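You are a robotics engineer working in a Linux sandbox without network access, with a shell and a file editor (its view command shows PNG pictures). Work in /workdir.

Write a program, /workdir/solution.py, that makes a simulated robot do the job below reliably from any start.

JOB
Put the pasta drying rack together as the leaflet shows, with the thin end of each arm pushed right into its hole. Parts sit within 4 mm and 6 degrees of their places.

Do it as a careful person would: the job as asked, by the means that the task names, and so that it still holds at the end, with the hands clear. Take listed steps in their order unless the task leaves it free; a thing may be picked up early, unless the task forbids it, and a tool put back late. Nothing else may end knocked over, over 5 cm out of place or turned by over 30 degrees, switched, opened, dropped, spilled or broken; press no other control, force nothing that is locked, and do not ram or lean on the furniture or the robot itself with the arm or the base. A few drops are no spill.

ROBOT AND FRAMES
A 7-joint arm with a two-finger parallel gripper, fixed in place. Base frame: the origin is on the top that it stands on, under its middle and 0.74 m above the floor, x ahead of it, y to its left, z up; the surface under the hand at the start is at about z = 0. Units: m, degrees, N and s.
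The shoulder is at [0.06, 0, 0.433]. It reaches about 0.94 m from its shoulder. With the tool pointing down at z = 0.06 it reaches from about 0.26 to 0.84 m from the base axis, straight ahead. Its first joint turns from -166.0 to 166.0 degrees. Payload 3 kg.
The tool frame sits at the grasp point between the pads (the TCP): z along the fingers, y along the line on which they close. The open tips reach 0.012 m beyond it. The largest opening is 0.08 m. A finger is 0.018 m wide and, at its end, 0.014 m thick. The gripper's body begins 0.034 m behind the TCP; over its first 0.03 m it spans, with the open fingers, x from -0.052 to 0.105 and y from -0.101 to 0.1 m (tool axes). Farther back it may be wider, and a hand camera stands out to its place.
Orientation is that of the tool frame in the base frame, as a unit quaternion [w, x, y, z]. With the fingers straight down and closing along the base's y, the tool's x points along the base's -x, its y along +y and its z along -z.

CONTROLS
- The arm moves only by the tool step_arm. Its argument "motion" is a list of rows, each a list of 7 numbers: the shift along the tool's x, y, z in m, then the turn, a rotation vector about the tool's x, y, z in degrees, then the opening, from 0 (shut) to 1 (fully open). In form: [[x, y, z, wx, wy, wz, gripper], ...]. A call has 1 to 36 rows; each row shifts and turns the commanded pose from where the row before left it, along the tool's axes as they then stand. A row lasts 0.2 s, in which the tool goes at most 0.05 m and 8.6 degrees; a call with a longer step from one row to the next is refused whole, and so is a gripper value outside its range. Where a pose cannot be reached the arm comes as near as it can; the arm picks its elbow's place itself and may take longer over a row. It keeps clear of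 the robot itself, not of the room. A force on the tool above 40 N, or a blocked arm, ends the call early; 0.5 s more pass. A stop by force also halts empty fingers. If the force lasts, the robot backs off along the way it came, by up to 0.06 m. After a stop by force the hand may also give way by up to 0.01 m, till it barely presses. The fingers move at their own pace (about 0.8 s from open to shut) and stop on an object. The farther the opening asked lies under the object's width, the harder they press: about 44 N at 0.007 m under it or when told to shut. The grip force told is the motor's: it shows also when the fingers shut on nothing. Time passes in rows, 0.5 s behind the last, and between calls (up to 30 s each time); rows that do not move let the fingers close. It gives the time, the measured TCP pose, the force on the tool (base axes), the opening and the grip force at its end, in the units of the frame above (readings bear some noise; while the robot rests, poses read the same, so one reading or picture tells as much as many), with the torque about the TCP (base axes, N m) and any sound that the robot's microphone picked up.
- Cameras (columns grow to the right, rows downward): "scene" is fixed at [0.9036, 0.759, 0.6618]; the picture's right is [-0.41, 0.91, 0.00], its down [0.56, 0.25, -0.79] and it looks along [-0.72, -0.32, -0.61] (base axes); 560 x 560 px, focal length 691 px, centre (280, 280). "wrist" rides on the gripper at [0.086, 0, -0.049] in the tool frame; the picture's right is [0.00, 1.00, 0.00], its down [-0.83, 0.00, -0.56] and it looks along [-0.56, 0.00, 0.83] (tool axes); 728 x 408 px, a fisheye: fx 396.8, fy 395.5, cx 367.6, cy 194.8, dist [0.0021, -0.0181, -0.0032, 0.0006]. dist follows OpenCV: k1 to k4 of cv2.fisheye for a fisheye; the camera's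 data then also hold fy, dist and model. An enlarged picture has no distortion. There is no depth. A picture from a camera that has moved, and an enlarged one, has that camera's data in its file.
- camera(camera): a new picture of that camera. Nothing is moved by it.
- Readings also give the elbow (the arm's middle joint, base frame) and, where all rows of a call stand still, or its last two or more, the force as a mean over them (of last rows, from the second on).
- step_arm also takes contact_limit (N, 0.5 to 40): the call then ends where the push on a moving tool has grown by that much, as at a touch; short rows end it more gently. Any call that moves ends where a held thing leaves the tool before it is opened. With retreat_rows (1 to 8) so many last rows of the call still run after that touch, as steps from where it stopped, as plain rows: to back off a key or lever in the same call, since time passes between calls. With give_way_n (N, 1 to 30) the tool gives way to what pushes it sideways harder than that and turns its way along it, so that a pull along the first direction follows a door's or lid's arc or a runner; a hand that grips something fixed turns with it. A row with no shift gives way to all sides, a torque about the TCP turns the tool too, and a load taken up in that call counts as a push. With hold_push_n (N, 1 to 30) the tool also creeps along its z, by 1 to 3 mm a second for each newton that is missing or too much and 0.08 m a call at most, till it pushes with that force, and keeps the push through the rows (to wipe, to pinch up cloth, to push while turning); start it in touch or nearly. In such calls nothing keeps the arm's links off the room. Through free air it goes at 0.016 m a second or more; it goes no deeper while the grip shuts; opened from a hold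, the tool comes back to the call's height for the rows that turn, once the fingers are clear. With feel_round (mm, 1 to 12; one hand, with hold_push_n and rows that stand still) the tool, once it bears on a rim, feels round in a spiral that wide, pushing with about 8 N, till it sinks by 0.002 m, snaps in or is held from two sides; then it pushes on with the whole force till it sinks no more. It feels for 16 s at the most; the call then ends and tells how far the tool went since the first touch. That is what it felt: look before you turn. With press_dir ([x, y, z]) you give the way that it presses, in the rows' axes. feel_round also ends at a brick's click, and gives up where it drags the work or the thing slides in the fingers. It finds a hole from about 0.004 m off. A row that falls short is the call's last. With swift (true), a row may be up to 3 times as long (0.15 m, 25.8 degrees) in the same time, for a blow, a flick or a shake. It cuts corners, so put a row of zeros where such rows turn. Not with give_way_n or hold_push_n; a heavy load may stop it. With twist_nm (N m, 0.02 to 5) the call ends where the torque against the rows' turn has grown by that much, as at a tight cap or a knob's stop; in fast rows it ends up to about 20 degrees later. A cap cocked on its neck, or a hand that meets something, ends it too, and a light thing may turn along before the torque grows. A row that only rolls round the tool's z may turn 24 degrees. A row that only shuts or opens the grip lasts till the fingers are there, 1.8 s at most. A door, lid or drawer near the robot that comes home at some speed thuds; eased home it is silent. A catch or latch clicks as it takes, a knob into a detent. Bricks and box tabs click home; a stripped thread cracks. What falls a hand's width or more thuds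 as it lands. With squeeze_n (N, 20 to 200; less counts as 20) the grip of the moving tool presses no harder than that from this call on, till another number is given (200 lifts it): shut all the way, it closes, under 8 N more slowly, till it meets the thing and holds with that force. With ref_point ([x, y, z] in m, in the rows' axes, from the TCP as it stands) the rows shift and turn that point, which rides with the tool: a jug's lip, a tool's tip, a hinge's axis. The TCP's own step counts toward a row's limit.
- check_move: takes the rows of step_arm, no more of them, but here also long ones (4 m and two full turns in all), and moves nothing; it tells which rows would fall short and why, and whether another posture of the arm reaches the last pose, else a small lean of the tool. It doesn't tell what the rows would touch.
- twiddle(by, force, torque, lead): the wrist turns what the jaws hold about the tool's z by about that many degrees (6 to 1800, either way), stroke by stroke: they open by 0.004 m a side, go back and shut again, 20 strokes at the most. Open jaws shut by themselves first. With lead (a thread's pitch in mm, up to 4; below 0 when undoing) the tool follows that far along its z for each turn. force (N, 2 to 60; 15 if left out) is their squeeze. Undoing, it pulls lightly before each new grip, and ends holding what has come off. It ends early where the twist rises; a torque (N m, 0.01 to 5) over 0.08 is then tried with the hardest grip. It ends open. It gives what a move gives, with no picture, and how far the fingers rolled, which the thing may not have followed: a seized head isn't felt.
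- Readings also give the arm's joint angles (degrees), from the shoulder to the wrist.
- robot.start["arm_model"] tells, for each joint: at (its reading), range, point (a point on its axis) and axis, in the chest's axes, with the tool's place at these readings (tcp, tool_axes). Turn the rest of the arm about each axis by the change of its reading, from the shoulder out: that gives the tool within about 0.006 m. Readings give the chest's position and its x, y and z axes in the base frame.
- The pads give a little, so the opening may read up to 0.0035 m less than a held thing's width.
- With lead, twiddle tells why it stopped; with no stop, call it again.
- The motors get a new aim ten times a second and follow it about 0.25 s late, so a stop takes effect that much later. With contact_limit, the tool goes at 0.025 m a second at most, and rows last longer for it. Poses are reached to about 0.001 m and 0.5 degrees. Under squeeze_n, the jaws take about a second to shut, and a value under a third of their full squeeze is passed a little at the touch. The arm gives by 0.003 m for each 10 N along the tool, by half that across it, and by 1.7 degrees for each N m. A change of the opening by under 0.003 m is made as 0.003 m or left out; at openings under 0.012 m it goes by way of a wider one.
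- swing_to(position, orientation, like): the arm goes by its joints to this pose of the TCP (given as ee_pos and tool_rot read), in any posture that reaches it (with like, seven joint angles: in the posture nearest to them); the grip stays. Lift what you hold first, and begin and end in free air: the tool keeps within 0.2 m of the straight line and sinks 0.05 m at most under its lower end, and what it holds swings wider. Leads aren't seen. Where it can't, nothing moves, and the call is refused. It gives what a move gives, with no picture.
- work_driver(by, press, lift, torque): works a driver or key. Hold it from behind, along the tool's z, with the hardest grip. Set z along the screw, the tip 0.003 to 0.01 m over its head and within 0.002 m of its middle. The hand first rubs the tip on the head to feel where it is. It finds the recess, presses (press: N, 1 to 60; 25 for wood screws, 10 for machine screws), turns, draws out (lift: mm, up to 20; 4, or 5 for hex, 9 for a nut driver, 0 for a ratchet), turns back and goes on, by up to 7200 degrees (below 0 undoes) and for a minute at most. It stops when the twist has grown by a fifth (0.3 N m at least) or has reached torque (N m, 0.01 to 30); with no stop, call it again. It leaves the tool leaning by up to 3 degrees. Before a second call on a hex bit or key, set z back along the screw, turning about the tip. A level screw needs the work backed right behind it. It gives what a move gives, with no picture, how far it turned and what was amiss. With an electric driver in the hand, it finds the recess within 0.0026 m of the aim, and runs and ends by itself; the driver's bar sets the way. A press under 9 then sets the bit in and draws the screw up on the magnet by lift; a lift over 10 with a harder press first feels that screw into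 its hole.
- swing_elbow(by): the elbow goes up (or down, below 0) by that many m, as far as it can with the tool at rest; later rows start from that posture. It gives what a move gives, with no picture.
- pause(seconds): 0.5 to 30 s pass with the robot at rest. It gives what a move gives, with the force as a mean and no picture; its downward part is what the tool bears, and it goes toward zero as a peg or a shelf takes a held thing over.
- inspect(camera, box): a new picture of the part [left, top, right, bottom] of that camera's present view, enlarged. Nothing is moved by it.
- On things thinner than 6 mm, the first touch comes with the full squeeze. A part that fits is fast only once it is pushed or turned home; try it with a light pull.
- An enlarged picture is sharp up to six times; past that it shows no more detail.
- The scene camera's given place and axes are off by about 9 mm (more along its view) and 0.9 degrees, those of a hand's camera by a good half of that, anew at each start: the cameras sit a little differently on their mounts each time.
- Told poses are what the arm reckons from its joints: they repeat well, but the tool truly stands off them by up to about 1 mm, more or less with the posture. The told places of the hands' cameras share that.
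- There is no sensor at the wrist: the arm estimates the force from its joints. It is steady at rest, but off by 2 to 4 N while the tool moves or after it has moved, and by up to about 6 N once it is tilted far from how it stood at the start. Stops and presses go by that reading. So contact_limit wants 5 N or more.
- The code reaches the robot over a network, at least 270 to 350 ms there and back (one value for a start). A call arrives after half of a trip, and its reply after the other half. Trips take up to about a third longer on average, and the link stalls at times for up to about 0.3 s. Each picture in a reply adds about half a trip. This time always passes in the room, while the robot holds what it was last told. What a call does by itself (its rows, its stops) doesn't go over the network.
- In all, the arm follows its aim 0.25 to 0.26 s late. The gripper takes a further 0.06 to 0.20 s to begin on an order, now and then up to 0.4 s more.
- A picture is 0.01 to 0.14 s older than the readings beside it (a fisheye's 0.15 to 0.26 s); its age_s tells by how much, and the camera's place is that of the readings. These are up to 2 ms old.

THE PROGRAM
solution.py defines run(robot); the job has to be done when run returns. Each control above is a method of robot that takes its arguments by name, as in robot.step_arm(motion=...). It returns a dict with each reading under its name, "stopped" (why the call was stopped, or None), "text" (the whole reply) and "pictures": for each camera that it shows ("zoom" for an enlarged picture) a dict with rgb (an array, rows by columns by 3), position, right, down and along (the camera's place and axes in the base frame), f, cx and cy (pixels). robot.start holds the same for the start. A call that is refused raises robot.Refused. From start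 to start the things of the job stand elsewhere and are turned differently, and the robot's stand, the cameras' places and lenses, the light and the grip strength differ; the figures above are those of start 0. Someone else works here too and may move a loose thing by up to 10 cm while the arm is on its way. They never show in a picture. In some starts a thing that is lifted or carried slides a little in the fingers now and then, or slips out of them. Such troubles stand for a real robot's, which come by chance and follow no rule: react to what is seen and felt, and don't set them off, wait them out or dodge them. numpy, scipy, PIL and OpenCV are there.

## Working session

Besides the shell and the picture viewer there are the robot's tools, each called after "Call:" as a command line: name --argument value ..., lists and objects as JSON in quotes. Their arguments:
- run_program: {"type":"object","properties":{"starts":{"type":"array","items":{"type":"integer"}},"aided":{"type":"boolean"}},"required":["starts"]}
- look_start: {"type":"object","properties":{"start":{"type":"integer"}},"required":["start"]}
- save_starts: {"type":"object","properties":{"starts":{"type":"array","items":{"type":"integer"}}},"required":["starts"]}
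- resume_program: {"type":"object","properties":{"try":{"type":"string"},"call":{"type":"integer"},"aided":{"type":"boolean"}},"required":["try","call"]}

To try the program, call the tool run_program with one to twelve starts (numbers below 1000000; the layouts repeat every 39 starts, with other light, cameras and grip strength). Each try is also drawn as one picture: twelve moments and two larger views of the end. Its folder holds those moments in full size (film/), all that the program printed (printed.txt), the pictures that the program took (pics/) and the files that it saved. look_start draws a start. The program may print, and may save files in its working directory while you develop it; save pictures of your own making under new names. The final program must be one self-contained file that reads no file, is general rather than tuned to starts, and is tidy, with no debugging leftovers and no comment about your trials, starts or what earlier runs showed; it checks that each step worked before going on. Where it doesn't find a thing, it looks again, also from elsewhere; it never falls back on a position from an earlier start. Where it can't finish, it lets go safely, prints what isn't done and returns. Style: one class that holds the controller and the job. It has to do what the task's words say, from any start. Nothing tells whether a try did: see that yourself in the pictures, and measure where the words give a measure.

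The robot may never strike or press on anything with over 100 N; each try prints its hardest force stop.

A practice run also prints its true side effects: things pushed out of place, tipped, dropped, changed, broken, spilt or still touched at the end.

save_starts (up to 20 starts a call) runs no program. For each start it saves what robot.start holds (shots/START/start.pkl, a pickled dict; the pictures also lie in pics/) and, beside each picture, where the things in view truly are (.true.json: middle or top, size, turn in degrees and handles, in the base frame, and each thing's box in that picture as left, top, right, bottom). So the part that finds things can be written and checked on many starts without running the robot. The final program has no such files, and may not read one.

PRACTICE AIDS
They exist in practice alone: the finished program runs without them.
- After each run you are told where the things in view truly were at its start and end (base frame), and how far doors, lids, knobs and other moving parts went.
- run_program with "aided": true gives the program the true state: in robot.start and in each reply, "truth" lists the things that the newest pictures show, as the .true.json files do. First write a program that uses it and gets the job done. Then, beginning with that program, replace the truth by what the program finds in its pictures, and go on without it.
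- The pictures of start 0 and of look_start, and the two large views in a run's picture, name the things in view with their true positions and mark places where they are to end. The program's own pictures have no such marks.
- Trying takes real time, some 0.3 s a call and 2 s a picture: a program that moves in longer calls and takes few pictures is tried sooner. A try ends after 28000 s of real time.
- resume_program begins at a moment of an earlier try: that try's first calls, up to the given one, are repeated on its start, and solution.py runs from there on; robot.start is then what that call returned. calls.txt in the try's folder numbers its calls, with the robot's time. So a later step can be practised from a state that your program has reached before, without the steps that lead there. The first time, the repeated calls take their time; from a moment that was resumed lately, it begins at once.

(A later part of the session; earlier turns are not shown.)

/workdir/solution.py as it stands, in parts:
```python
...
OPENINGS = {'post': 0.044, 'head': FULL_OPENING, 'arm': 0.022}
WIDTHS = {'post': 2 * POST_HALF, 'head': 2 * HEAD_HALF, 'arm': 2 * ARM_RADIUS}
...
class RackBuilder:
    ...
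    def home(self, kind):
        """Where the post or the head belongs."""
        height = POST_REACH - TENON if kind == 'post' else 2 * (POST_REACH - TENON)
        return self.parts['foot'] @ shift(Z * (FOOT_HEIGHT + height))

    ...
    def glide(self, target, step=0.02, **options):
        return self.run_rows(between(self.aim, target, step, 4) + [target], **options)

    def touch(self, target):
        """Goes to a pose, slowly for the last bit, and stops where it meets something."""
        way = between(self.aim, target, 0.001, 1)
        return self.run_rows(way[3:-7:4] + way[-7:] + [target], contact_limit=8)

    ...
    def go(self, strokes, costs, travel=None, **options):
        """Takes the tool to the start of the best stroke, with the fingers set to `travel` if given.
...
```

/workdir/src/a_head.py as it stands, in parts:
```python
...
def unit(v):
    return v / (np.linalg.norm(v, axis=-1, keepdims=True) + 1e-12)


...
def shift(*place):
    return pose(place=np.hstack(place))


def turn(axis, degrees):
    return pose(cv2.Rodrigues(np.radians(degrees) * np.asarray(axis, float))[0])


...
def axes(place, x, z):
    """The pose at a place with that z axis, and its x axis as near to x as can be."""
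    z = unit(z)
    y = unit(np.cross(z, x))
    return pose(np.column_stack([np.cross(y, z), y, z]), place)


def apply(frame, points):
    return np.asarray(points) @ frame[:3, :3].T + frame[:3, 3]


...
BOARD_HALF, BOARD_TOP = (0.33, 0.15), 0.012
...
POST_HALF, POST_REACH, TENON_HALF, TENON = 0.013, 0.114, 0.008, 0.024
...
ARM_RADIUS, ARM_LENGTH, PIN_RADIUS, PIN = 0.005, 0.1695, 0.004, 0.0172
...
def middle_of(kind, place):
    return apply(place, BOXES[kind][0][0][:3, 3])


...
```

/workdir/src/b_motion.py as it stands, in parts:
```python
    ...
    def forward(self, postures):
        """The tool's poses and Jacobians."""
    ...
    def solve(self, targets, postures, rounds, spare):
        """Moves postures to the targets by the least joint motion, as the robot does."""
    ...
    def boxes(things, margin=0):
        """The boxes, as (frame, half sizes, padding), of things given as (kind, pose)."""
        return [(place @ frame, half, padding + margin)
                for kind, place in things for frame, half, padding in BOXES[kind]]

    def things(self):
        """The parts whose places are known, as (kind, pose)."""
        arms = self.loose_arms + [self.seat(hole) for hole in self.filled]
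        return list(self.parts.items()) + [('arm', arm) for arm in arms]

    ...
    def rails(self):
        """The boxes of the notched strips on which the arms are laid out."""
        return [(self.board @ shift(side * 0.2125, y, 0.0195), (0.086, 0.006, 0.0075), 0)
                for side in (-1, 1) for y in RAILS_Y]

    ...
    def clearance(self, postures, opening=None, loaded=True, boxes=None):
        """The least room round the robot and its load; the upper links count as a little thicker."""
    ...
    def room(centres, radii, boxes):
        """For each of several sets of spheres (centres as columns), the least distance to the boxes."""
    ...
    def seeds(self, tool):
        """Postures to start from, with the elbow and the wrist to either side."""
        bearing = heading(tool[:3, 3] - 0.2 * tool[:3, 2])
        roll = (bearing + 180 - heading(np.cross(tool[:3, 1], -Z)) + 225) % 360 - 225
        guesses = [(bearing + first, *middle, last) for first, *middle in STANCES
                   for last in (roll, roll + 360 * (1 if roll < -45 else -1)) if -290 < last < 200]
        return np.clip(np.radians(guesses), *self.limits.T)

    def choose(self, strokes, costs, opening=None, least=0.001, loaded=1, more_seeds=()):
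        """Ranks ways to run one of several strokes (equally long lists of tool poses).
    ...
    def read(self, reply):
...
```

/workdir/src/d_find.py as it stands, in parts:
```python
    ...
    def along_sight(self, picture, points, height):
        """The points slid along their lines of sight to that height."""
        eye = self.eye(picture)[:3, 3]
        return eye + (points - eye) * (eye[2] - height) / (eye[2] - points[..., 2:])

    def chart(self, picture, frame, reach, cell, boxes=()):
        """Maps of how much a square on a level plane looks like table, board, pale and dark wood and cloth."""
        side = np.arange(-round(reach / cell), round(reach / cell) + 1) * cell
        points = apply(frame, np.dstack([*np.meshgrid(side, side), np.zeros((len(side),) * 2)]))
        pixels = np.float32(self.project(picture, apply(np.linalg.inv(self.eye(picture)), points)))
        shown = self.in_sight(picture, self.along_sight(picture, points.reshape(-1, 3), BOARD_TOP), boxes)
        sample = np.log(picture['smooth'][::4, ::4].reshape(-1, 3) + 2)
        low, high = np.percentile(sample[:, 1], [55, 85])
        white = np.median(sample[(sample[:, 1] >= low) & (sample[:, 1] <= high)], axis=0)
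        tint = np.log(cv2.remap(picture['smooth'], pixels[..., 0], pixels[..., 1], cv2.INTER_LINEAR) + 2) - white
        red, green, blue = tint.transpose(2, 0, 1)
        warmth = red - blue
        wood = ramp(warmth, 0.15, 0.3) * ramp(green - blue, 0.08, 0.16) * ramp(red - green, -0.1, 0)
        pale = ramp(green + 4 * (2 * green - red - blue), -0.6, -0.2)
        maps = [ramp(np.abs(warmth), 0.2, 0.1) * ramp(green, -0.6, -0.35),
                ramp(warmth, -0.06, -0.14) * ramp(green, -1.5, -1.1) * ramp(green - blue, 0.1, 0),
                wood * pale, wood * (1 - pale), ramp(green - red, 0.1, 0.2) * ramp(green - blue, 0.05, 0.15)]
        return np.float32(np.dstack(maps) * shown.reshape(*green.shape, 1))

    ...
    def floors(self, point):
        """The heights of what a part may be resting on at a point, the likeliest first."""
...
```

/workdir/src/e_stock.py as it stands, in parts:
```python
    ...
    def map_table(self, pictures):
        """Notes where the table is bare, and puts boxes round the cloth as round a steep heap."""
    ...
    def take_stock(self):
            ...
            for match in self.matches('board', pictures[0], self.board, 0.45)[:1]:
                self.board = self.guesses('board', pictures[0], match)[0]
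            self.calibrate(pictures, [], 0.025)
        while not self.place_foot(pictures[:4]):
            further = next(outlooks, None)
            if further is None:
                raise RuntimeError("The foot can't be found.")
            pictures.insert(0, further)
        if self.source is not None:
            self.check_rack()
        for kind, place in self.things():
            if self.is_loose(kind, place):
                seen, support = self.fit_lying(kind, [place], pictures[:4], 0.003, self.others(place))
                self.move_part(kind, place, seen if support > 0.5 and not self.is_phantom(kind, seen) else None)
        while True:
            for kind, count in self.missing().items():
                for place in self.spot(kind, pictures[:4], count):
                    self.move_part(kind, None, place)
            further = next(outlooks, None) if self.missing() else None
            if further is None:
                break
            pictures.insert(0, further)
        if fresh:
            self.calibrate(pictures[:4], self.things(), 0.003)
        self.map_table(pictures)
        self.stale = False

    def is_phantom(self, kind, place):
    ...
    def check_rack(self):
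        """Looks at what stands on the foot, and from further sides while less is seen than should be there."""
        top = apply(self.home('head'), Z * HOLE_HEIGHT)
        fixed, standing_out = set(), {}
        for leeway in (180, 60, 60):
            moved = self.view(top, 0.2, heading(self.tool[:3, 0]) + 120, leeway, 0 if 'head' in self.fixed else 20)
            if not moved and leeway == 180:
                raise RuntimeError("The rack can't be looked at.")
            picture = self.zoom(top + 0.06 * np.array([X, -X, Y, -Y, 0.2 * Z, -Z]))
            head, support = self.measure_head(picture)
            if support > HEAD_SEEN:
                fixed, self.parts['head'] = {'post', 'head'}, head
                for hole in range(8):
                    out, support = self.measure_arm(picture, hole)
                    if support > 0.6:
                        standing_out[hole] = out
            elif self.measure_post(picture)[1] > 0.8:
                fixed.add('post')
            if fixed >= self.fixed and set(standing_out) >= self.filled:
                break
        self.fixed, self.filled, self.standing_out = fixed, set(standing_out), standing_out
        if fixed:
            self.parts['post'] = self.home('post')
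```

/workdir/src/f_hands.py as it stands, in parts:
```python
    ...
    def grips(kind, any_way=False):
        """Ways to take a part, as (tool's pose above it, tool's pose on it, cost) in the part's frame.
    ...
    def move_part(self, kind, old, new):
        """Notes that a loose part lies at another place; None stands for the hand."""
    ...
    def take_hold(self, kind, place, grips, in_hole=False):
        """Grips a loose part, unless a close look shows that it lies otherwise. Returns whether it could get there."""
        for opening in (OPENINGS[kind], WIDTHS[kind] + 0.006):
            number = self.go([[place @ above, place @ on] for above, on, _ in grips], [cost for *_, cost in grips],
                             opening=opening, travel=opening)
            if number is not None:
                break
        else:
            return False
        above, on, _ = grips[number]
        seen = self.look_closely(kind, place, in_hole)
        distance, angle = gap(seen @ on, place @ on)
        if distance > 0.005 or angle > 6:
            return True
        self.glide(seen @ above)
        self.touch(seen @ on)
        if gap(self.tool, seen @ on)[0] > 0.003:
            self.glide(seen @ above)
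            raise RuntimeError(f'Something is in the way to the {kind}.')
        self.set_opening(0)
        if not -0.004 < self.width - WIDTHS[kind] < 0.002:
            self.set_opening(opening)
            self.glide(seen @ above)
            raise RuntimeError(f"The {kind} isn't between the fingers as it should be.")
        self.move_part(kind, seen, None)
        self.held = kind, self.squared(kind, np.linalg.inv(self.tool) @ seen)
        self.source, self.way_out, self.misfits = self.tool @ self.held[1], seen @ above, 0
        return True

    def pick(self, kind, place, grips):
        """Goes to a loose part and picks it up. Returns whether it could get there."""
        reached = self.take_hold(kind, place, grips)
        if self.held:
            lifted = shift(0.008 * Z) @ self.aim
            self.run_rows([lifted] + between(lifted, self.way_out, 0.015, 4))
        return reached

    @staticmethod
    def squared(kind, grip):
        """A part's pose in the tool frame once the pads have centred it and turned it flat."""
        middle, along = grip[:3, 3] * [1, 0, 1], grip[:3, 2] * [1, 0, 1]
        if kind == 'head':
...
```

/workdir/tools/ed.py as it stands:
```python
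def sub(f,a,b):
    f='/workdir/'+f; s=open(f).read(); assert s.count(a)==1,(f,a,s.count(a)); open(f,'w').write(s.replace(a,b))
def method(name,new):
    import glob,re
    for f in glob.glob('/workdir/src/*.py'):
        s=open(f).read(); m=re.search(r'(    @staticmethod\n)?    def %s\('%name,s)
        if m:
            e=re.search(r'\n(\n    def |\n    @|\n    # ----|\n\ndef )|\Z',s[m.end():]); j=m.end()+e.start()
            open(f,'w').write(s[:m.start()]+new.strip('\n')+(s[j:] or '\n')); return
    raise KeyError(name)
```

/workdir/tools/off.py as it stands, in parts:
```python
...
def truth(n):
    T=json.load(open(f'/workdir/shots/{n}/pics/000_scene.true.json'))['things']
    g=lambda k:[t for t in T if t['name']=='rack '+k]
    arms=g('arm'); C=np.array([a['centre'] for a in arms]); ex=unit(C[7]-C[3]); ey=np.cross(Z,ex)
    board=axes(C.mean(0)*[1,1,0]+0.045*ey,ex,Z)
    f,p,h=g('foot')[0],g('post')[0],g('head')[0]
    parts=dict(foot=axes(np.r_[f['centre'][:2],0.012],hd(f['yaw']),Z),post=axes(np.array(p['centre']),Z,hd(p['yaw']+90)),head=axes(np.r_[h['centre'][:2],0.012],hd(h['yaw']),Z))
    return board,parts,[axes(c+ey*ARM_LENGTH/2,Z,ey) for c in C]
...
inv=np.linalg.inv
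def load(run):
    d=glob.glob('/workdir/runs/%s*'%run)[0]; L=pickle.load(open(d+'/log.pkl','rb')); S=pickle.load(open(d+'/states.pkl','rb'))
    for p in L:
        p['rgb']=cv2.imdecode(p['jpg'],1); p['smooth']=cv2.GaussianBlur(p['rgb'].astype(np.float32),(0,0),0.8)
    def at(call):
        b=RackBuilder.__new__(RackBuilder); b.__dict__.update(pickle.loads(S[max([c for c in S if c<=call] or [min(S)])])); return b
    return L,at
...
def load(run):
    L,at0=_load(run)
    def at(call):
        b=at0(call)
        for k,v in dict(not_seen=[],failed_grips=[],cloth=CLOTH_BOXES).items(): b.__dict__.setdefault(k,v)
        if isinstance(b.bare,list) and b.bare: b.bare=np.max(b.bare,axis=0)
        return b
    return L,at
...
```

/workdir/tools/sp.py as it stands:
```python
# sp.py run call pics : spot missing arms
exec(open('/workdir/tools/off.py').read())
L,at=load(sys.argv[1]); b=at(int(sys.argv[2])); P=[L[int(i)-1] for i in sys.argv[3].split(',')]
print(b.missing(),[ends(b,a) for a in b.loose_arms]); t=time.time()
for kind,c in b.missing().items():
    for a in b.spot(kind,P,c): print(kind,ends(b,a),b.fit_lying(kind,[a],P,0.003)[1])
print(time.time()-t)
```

View /workdir/out/a.png

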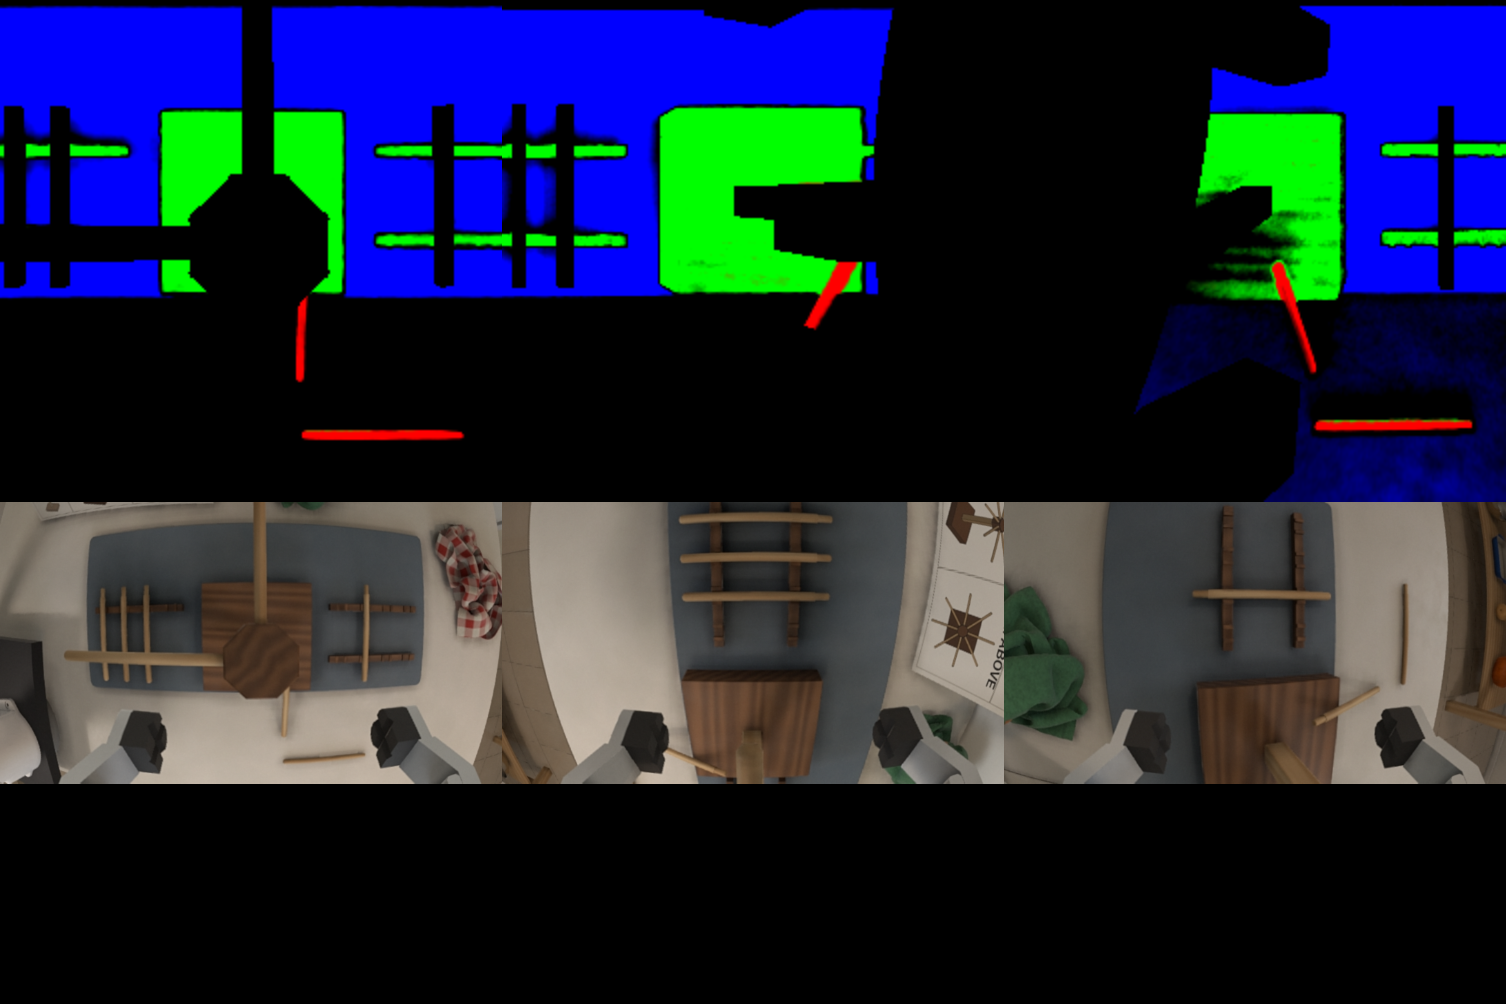

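```bash
cd /workdir; python - <<'E'
exec(open('tools/ed.py').read())
sub('src/d_find.py','self.along_sight(picture, points.reshape(-1, 3), BOARD_TOP), boxes)','self.along_sight(picture, points.reshape(-1, 3), 0), boxes)')
method('guesses','''
    def lays(self, picture, match, radius, half):
        """How a bar may lie whose pattern matched there, as middle and direction.

        Either it is level, or one end is down and the other just so high that it clears what is under it.
        """
        middle, along = match[:3, 3], match[:3, 0]
        lays = [(self.along_sight(picture, middle, floor + radius), along) for floor in self.floors(middle)]
        spots = np.linspace(-half, half, 30)
        lays = [(at, way) for at, way in lays if self.room((at + spots[:, None] * way).T[None], radius, self.rails()) > -0.004]
        pale = self.chart(picture, match, 0.16, 0.002)[80, :, 2] > 0.3
        run = np.flatnonzero(np.cumsum(~pale) == np.sum(~pale[:81]))
        ends = middle + 0.002 * (run[[0, -1], None] - 79.5) * along
        props = [(self.board, (*BOARD_HALF, BOARD_TOP), 0)] + self.rails() + self.boxes(
            [(kind, place) for kind, place in self.things()
             if kind == 'foot' or np.linalg.norm((middle_of(kind, place) - middle)[:2]) > 0.02])
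        for low, high in (ends, ends[::-1]) if len(run) > 30 else ():
            for floor in self.floors(low):
                start = self.along_sight(picture, low, floor + radius)
                ways = unit(self.along_sight(picture, high, start[2] + np.arange(0, 0.12, 0.003)[:, None]) - start)
                first = np.argmax(self.room(start[:, None] + ways[..., None] * (spots + half), radius, props) > -0.002)
                lays += [(start + half * ways[first], ways[first])] * int(first > 0)
        return lays

    def guesses(self, kind, picture, match):
        """The poses that a thing may have whose pattern matched there."""
        middle, along = match[:3, 3], match[:3, 0]
        if kind in ('board', 'foot'):
            return [axes(middle * [1, 1, 0] + Z * BOARD_TOP * (kind == 'foot'), along, Z)]
        if kind == 'head':
            return [axes(self.along_sight(picture, middle, floor + 0.028) - 0.028 * Z, along, Z) @ turn(Z, yaw)
                    for floor in self.floors(middle) for yaw in (0, 15, 30)]
        if kind == 'post':
            return [axes(at, Z, way) for at, way in self.lays(picture, match, POST_HALF, POST_REACH)]
        return [axes(at, Z, sign * way) @ shift(Z * ARM_LENGTH / 2)
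                for at, way in self.lays(picture, match, ARM_RADIUS, ARM_LENGTH / 2) for sign in (1, -1)]
''')
E
python tools/sp.py 033_start71 121 27,28,29;  python - <<'E'
import pickle
T=pickle.load(open('/workdir/runs/033_start71/truth.pkl','rb'))
exec(open('/workdir/tools/off.py').read()); L,at=load('033_start71'); b=at(121)
for n,k,t in T:
    if n==130: print([apply(inv(b.board),x[1]).round(3) for x in t if x[0]=='rack arm' and .035<x[1][2]<0.1])
E
```

```text
{'arm': 1} [[[-0.28, 0.039, 0.029], [-0.279, -0.13, 0.029]], [[0.19, 0.041, 0.029], [0.191, -0.129, 0.029]], [[-0.189, 0.039, 0.029], [-0.189, -0.13, 0.029]], [[-0.234, 0.039, 0.029], [-0.234, -0.13, 0.029]], [[0.22, -0.295, 0.005], [0.05, -0.295, 0.005]]]
arm [[0.045, -0.084, 0.076], [0.052, -0.238, 0.005]] 0.6935463687539406
16.27521514892578
[array([ 0.049, -0.163,  0.04 ])]
```

```bash
cd /workdir; cat > tools/can.py <<'E'
exec(open('/workdir/tools/off.py').read())
def count(b,arm,grips,opening):
    r=b.choose([[arm@a,arm@o] for a,o,_ in grips],[c for *_,c in grips],opening); return len({n for n,_,_ in r})
if __name__=='__main__':
  for a in sys.argv[1:]:
    run,call=a.split(':'); L,at=load(run); b=at(int(call)); b0=at(25); b0.map_table(L[1:4]); b.cloth=b0.cloth; b.held=None
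    print(run,'filled',b.filled,'robot',apply(inv(b.board),[0,0,0]).round(2))
    for arm in b.loose_arms:
        print('  ',ends(b,arm),[count(b,arm,b.grips('arm',w),o) for w in(False,True) for o in(0.022,0.016)])
E
python tools/can.py 033_start70:286 033_start74:9999 033_start75:9999 033_start69:9999 033_start72:449; grep -n "held False" runs/033_start75/trace.txt | head -3
```

```text
033_start70 filled {0, 2, 3, 4, 6, 7} robot [-0.44 -0.26 -0.  ]
   [[0.165, 0.184, 0.005], [0.334, 0.193, 0.005]] [0, 0, 0, 0]
   [[0.098, -0.02, 0.017], [0.267, -0.01, 0.017]] [0, 0, 0, 0]
033_start74 filled {0, 1, 2, 4, 6, 7} robot [-0.54 -0.33  0.  ]
   [[0.068, 0.115, 0.016], [0.232, 0.159, 0.015]] [0, 0, 0, 0]
   [[-0.198, 0.152, 0.005], [-0.03, 0.176, 0.005]] [0, 0, 0, 0]
033_start75 filled {0, 1, 2, 3, 4, 6, 7} robot [-0.51 -0.26 -0.  ]
   [[0.241, 0.219, 0.005], [0.404, 0.172, 0.005]] [0, 0, 0, 0]
033_start69 filled {0, 2, 3, 4, 6, 7} robot [-0.54 -0.31  0.  ]
   [[0.4, 0.073, 0.017], [0.24, 0.016, 0.017]] [0, 0, 0, 0]
   [[0.131, -0.687, 0.005], [0.3, -0.687, 0.005]] [3, 3, 13, 13]
033_start72 filled {0, 2, 3, 4, 5, 6} robot [ 0.5 -0.3  0. ]
   [[0.218, -0.34, 0.005], [0.049, -0.341, 0.005]] [3, 3, 24, 24]
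   [[0.125, 0.035, 0.038], [0.172, 0.195, 0.007]] [78, 82, 44, 47]
130:[160 384s p38]    held False 0.0796 None [0.32 0.2  0.01]
149:[183 480s p43]    held False 0.0221 None [0.32 0.2  0.01]
168:[204 550s p48]    held False 0.0218 None [0.32 0.2  0.01]
```

```bash
cd /workdir; cat > /tmp/t.py <<'E'
exec(open('/workdir/tools/can.py').read().split("if __name__")[0])
def why(b,arm,grips,opening):
    out=[]
    for n,(a,o,_) in enumerate(grips):
        S=b.seeds(arm@a); q,g=b.solve(np.repeat([arm@a],len(S),0),S,25,0.12); q2,g2=b.solve(np.repeat([arm@o],len(S),0),q,6,0.07); g&=g2
        if g.any():
            q,q2=q[g],q2[g]; c=b.clearance(q2,opening); c1=b.clearance(q,opening); st=np.minimum(*[np.linalg.svd(b.forward(x)[1],compute_uv=False)[:,-1]/.12 for x in(q,q2)]); k=np.argmax(np.minimum(c,.002)+np.minimum(c1,.008)+0.001*np.minimum(st,.3))
            out.append((c[k],c1[k],st[k],np.degrees(q2[k,5]),o[2,3],np.degrees(np.arcsin(o[2,2])),np.degrees(np.arcsin(o[1,2]))))
    print('   ik',len(out))
    for r in sorted(out,key=lambda r:-min(r[0],r[1]-.007))[:4]: print('     ',np.round(r,4))
for a in sys.argv[1:]:
    run,call=a.split(':'); L,at=load(run); b=at(int(call)); b0=at(25); b0.map_table(L[1:4]); b.cloth=b0.cloth; b.held=None
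    for arm in b.loose_arms[:2]:
        print(run,ends(b,arm)); why(b,arm,b.grips('arm',True),0.016)
E
python /tmp/t.py 033_start70:286 033_start74:9999 033_start75:9999 033_start69:9999
```

```text
033_start70 [[0.165, 0.184, 0.005], [0.334, 0.193, 0.005]]
   ik 89
      [ -0.014   0.032   0.673  25.042  -0.083 -10.     23.613]
      [-0.014  0.032  0.624 28.671 -0.084 -8.    23.752]
      [-0.017  0.029  0.793 24.126 -0.065 -8.    23.752]
      [-0.018  0.021  0.52  34.891 -0.084 -8.    11.882]
033_start70 [[0.098, -0.02, 0.017], [0.267, -0.01, 0.017]]
   ik 176
      [ -0.007   0.035   0.245  72.657  -0.157   8.    -23.752]
      [ -0.008   0.01    1.202  45.305  -0.067   8.    -11.882]
      [ -0.008   0.009   1.165  48.499  -0.068  10.    -11.815]
      [ -0.009   0.028   0.868  76.336  -0.03   28.    -21.047]
033_start74 [[0.068, 0.115, 0.016], [0.232, 0.159, 0.015]]
   ik 108
      [ -0.006  -0.002   1.174 -17.738  -0.014 -44.      0.   ]
      [ -0.021  -0.015   0.163  76.87   -0.026  10.    -11.815]
      [ -0.022  -0.001   1.282  -6.47   -0.014 -44.     -8.601]
      [ -0.017  -0.015   0.368  15.728  -0.146 -44.     -8.601]
033_start74 [[-0.198, 0.152, 0.005], [-0.03, 0.176, 0.005]]
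   ik 222
      [ -0.01    0.009   1.477 -12.733  -0.104 -10.     23.613]
      [-0.01   0.009  1.459 -9.986 -0.105 -8.    23.752]
      [ -0.01    0.012   1.485 -12.709  -0.084  -8.     23.752]
      [ -0.01    0.013   1.507 -15.398  -0.083 -10.     23.613]
033_start75 [[0.241, 0.219, 0.005], [0.404, 0.172, 0.005]]
   ik 0
033_start69 [[0.4, 0.073, 0.017], [0.24, 0.016, 0.017]]
   ik 19
      [-0.021 -0.031  0.459  8.934 -0.166 44.    -8.601]
      [ -0.039  -0.027   0.712  21.992  -0.172  60.    -11.734]
      [ -0.024  -0.041   0.741  11.584  -0.162  28.    -10.578]
      [-0.05  -0.036  0.612 -7.443 -0.166 44.     8.601]
033_start69 [[0.131, -0.687, 0.005], [0.3, -0.687, 0.005]]
   ik 83
      [  0.002   0.047   0.855  -1.863  -0.056 -44.      0.   ]
      [  0.002   0.047   0.9    -6.141  -0.014 -44.      0.   ]
      [  0.002   0.047   1.078   7.925  -0.018 -28.      0.   ]
      [  0.002   0.047   0.881  13.947  -0.06  -28.      0.   ]
```

```bash
cd /workdir; cat > /tmp/t.py <<'E'
exec(open('/workdir/tools/can.py').read().split("if __name__")[0])
rng=np.random.default_rng(0)
def shallow(p): return 0.012 + (0.009 * np.sin(np.radians(abs(p))) - 0.0043) / np.cos(np.radians(p))
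def brute(b,arm,N=1500):
    par=np.c_[rng.choice([1,-1],N),rng.uniform(0.0,0.17,N),rng.uniform(-25,25,N)*rng.random(N),rng.uniform(-30,55,N)]
    par[:,1]=np.where(par[:,1]<0.018,0.022,par[:,1])
    fr=[axes(-bk*Z,e*Z,-X)@turn(X,r) for e,bk,r,p in par]; on=np.array([arm@f@turn(Y,p)@shift(-shallow(p)*Z) for f,p in zip(fr,par[:,3])])
    S=np.array([b.seeds(o) [rng.integers(7)] for o in on for _ in range(6)]); S+=rng.normal(0,0.35,S.shape); T=np.repeat(on,6,0); par=np.repeat(par,6,0)
    q,g=b.solve(T,S,25,0.1); q,T,par=q[g],T[g],par[g]
    if not len(q): return print('  none')
    c=b.clearance(q,0.016); T2=T@shift(-0.03*Z); q2,g=b.solve(T2,q,6,0.1); c2=b.clearance(q2,0.016); st=np.linalg.svd(b.forward(q)[1],compute_uv=False)[:,-1]/.12
    ok=(c>0.001)&(c2>0.006)&g&(st>0.2); print('  feasible',ok.sum(),'of',len(q))
    for k in np.argsort(-np.minimum(c,c2-.005))[:3]: print('    ',par[k].round(3),c[k].round(4),c2[k].round(4),st[k].round(2),np.degrees(q[k]).round())
for a in sys.argv[1:]:
    run,call=a.split(':'); L,at=load(run); b=at(int(call)); b0=at(25); b0.map_table(L[1:4]); b.cloth=b0.cloth; b.held=None
    for arm in b.loose_arms[:2]:
        if ends(b,arm)[0][1]<-.5: continue
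        print(run,ends(b,arm)); t=time.time(); brute(b,arm); f=b.filled
        b.filled={h for h in f if h%2==0}; print('  with 4 arms'); brute(b,arm); b.filled=set(); print('  with no arms');  brute(b,arm); b.filled=f
E
python /tmp/t.py 033_start70:286 033_start74:9999 033_start75:9999 033_start69:9999 | grep -v "^     \[.*\] -0.0[1-9]"
```

```text
033_start70 [[0.165, 0.184, 0.005], [0.334, 0.193, 0.005]]
  feasible 0 of 3221
  with 4 arms
  feasible 0 of 3107
  with no arms
  feasible 0 of 2901
033_start70 [[0.098, -0.02, 0.017], [0.267, -0.01, 0.017]]
  feasible 0 of 5470
     [ 1.     0.022 17.657 21.381] -0.0058 0.0063 1.12 [-66.  61.  -6.  84.  -4.  61.  24.]
     [ 1.     0.022 17.657 21.381] -0.0058 0.0075 1.11 [-58.  62. -15.  84.   6.  61.  19.]
     [ 1.     0.022  7.341 23.826] -0.0059 0.0019 1.14 [-40.  73. -43.  82.  46.  71.  -7.]
  with 4 arms
  feasible 0 of 5672
     [ -1.      0.019 -22.643 -22.456] -0.0058 0.0062 1.07 [ -82.   64.   15.   80.  -29.   70. -141.]
     [ -1.      0.019 -22.643 -22.456] -0.0058 0.0062 1.07 [ -74.   63.    6.   80.  -20.   68. -145.]
     [ -1.      0.019 -22.643 -22.456] -0.0058 0.0062 1.07 [ -73.   63.    4.   80.  -18.   67. -146.]
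  with no arms
  feasible 0 of 5589
     [  1.      0.022 -12.317  13.088] -0.0025 0.0066 1.41 [-39.  68. -43.  96.  70.  62. -30.]
     [ 1.     0.018 -0.063 24.062] -0.0027 0.0135 1.19 [-62.  60. -15.  87.  22.  60.  -0.]
     [ 1.     0.018 -0.063 24.062] -0.0027 0.0135 1.18 [-97.  63.  26.  87. -22.  60.  24.]
033_start74 [[0.068, 0.115, 0.016], [0.232, 0.159, 0.015]]
  feasible 0 of 3296
     [-1.     0.069  3.401 43.89 ] -0.0003 0.0054 0.63 [  53.   79.  -16.   76.   50.  -14. -187.]
     [-1.     0.069  3.401 43.89 ] -0.0003 0.0054 1.06 [  55.   78.  -23.   83.   21.  -15. -154.]
     [-1.     0.022  0.327 36.959] -0.0035 0.0056 0.49 [  64.   75.  -23.   84.   73.   -5. -203.]
  with 4 arms
  feasible 0 of 3403
     [-1.     0.064  0.449 44.321] 0.0002 0.0049 0.97 [  59.   79.  -25.   82.   31.  -13. -162.]
     [-1.     0.064  0.449 44.321] 0.0002 0.0049 0.94 [  59.   79.  -25.   82.   33.  -13. -165.]
     [-1.     0.137 -0.426 26.898] 0.0001 0.0033 0.44 [  47.   89.  -27.   47.   26.   25. -162.]
  with no arms
  feasible 15 of 3408
     [  1.      0.03    0.116 -24.873] 0.0012 0.013 1.11 [ 59.  70. -23.  86.  39.   9.   4.]
     [  1.      0.03    0.116 -24.873] 0.0012 0.013 1.05 [ 63.  73. -28.  84.  52.  12.  -3.]
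     [  1.      0.03    0.116 -24.873] 0.0012 0.013 1.16 [ 56.  69. -20.  87.  30.   7.  10.]
033_start74 [[-0.198, 0.152, 0.005], [-0.03, 0.176, 0.005]]
  feasible 0 of 8290
  with 4 arms
  feasible 0 of 8330
  with no arms
  feasible 0 of 8345
033_start75 [[0.241, 0.219, 0.005], [0.404, 0.172, 0.005]]
  none
  with 4 arms
  none
  with no arms
  none
033_start69 [[0.4, 0.073, 0.017], [0.24, 0.016, 0.017]]
  feasible 0 of 553
  with 4 arms
  feasible 0 of 489
  with no arms
  feasible 0 of 586
     [  1.      0.131 -12.15   42.513] -0.0059 0.0123 0.48 [  12.   86.   19.   49.  -95.   18. -112.]
     [ 1.     0.146 -1.24  44.526] -0.0079 -0.0009 0.33 [ 22.  84.  -6.  52. -77.  -3. -99.]
     [ -1.      0.162 -15.623 -15.539] -0.0086 0.0102 0.59 [ 20.  79.   5.  55.  19.  31. -13.]
```

```bash
cd /workdir; python - <<'E'
exec(open('tools/ed.py').read())
sub('src/e_stock.py','''        """Looks at what stands on the foot, and from further sides while less is seen than should be there."""''','''        """Looks at what stands on the foot, and from further sides while less is seen than should be there.

        Returns whether the look can be trusted; a held arm may hide what seems to be gone.
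        """''')
sub('src/e_stock.py','''                break
        self.fixed, self.filled, self.standing_out = fixed, set(standing_out), standing_out
        if fixed:
            self.parts['post'] = self.home('post')
''','''                break
        else:
            if self.held:
                return False
        self.fixed, self.filled, self.standing_out = fixed, set(standing_out), standing_out
        if fixed:
            self.parts['post'] = self.home('post')
        return True
''')
sub('src/e_stock.py','''        if self.source is not None:
            self.check_rack()
''','''        trusted = self.source is None or self.check_rack()
''')
sub('src/e_stock.py','''        self.stale = False
''','''        self.stale = not trusted
''')
sub('src/f_hands.py','''        for opening in (OPENINGS[kind], WIDTHS[kind] + 0.006):
            number = self.go([[place @ above, place @ on] for above, on, _ in grips], [cost for *_, cost in grips],
                             opening=opening, travel=opening)
''','''        costs = [cost + 4 * sum(np.abs((place @ on - failed) * [1, 1, 1, 8]).max() < 0.1 for failed in self.failed_grips)
                 for _, on, cost in grips]
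        for opening in (OPENINGS[kind], WIDTHS[kind] + 0.006):
            number = self.go([[place @ above, place @ on] for above, on, _ in grips], costs,
                             opening=opening, travel=opening)
''')
sub('src/f_hands.py','''        self.glide(seen @ above)
        self.touch(seen @ on)
''','''        self.failed_grips.append(seen @ on)
        self.glide(seen @ above)
        self.touch(seen @ on)
''')
sub('src/f_hands.py','''        self.move_part(kind, seen, None)
        self.held = kind''','''        self.failed_grips.pop()
        self.move_part(kind, seen, None)
        self.held = kind''')
E
sed -i 's/b.bare=\[\(.*\)\]$/b.bare=\1/' tools/dry.py; sh dev/mk.sh full; python -c "import ast;ast.parse(open('solution.py').read())"
```

```text
(no output)
```

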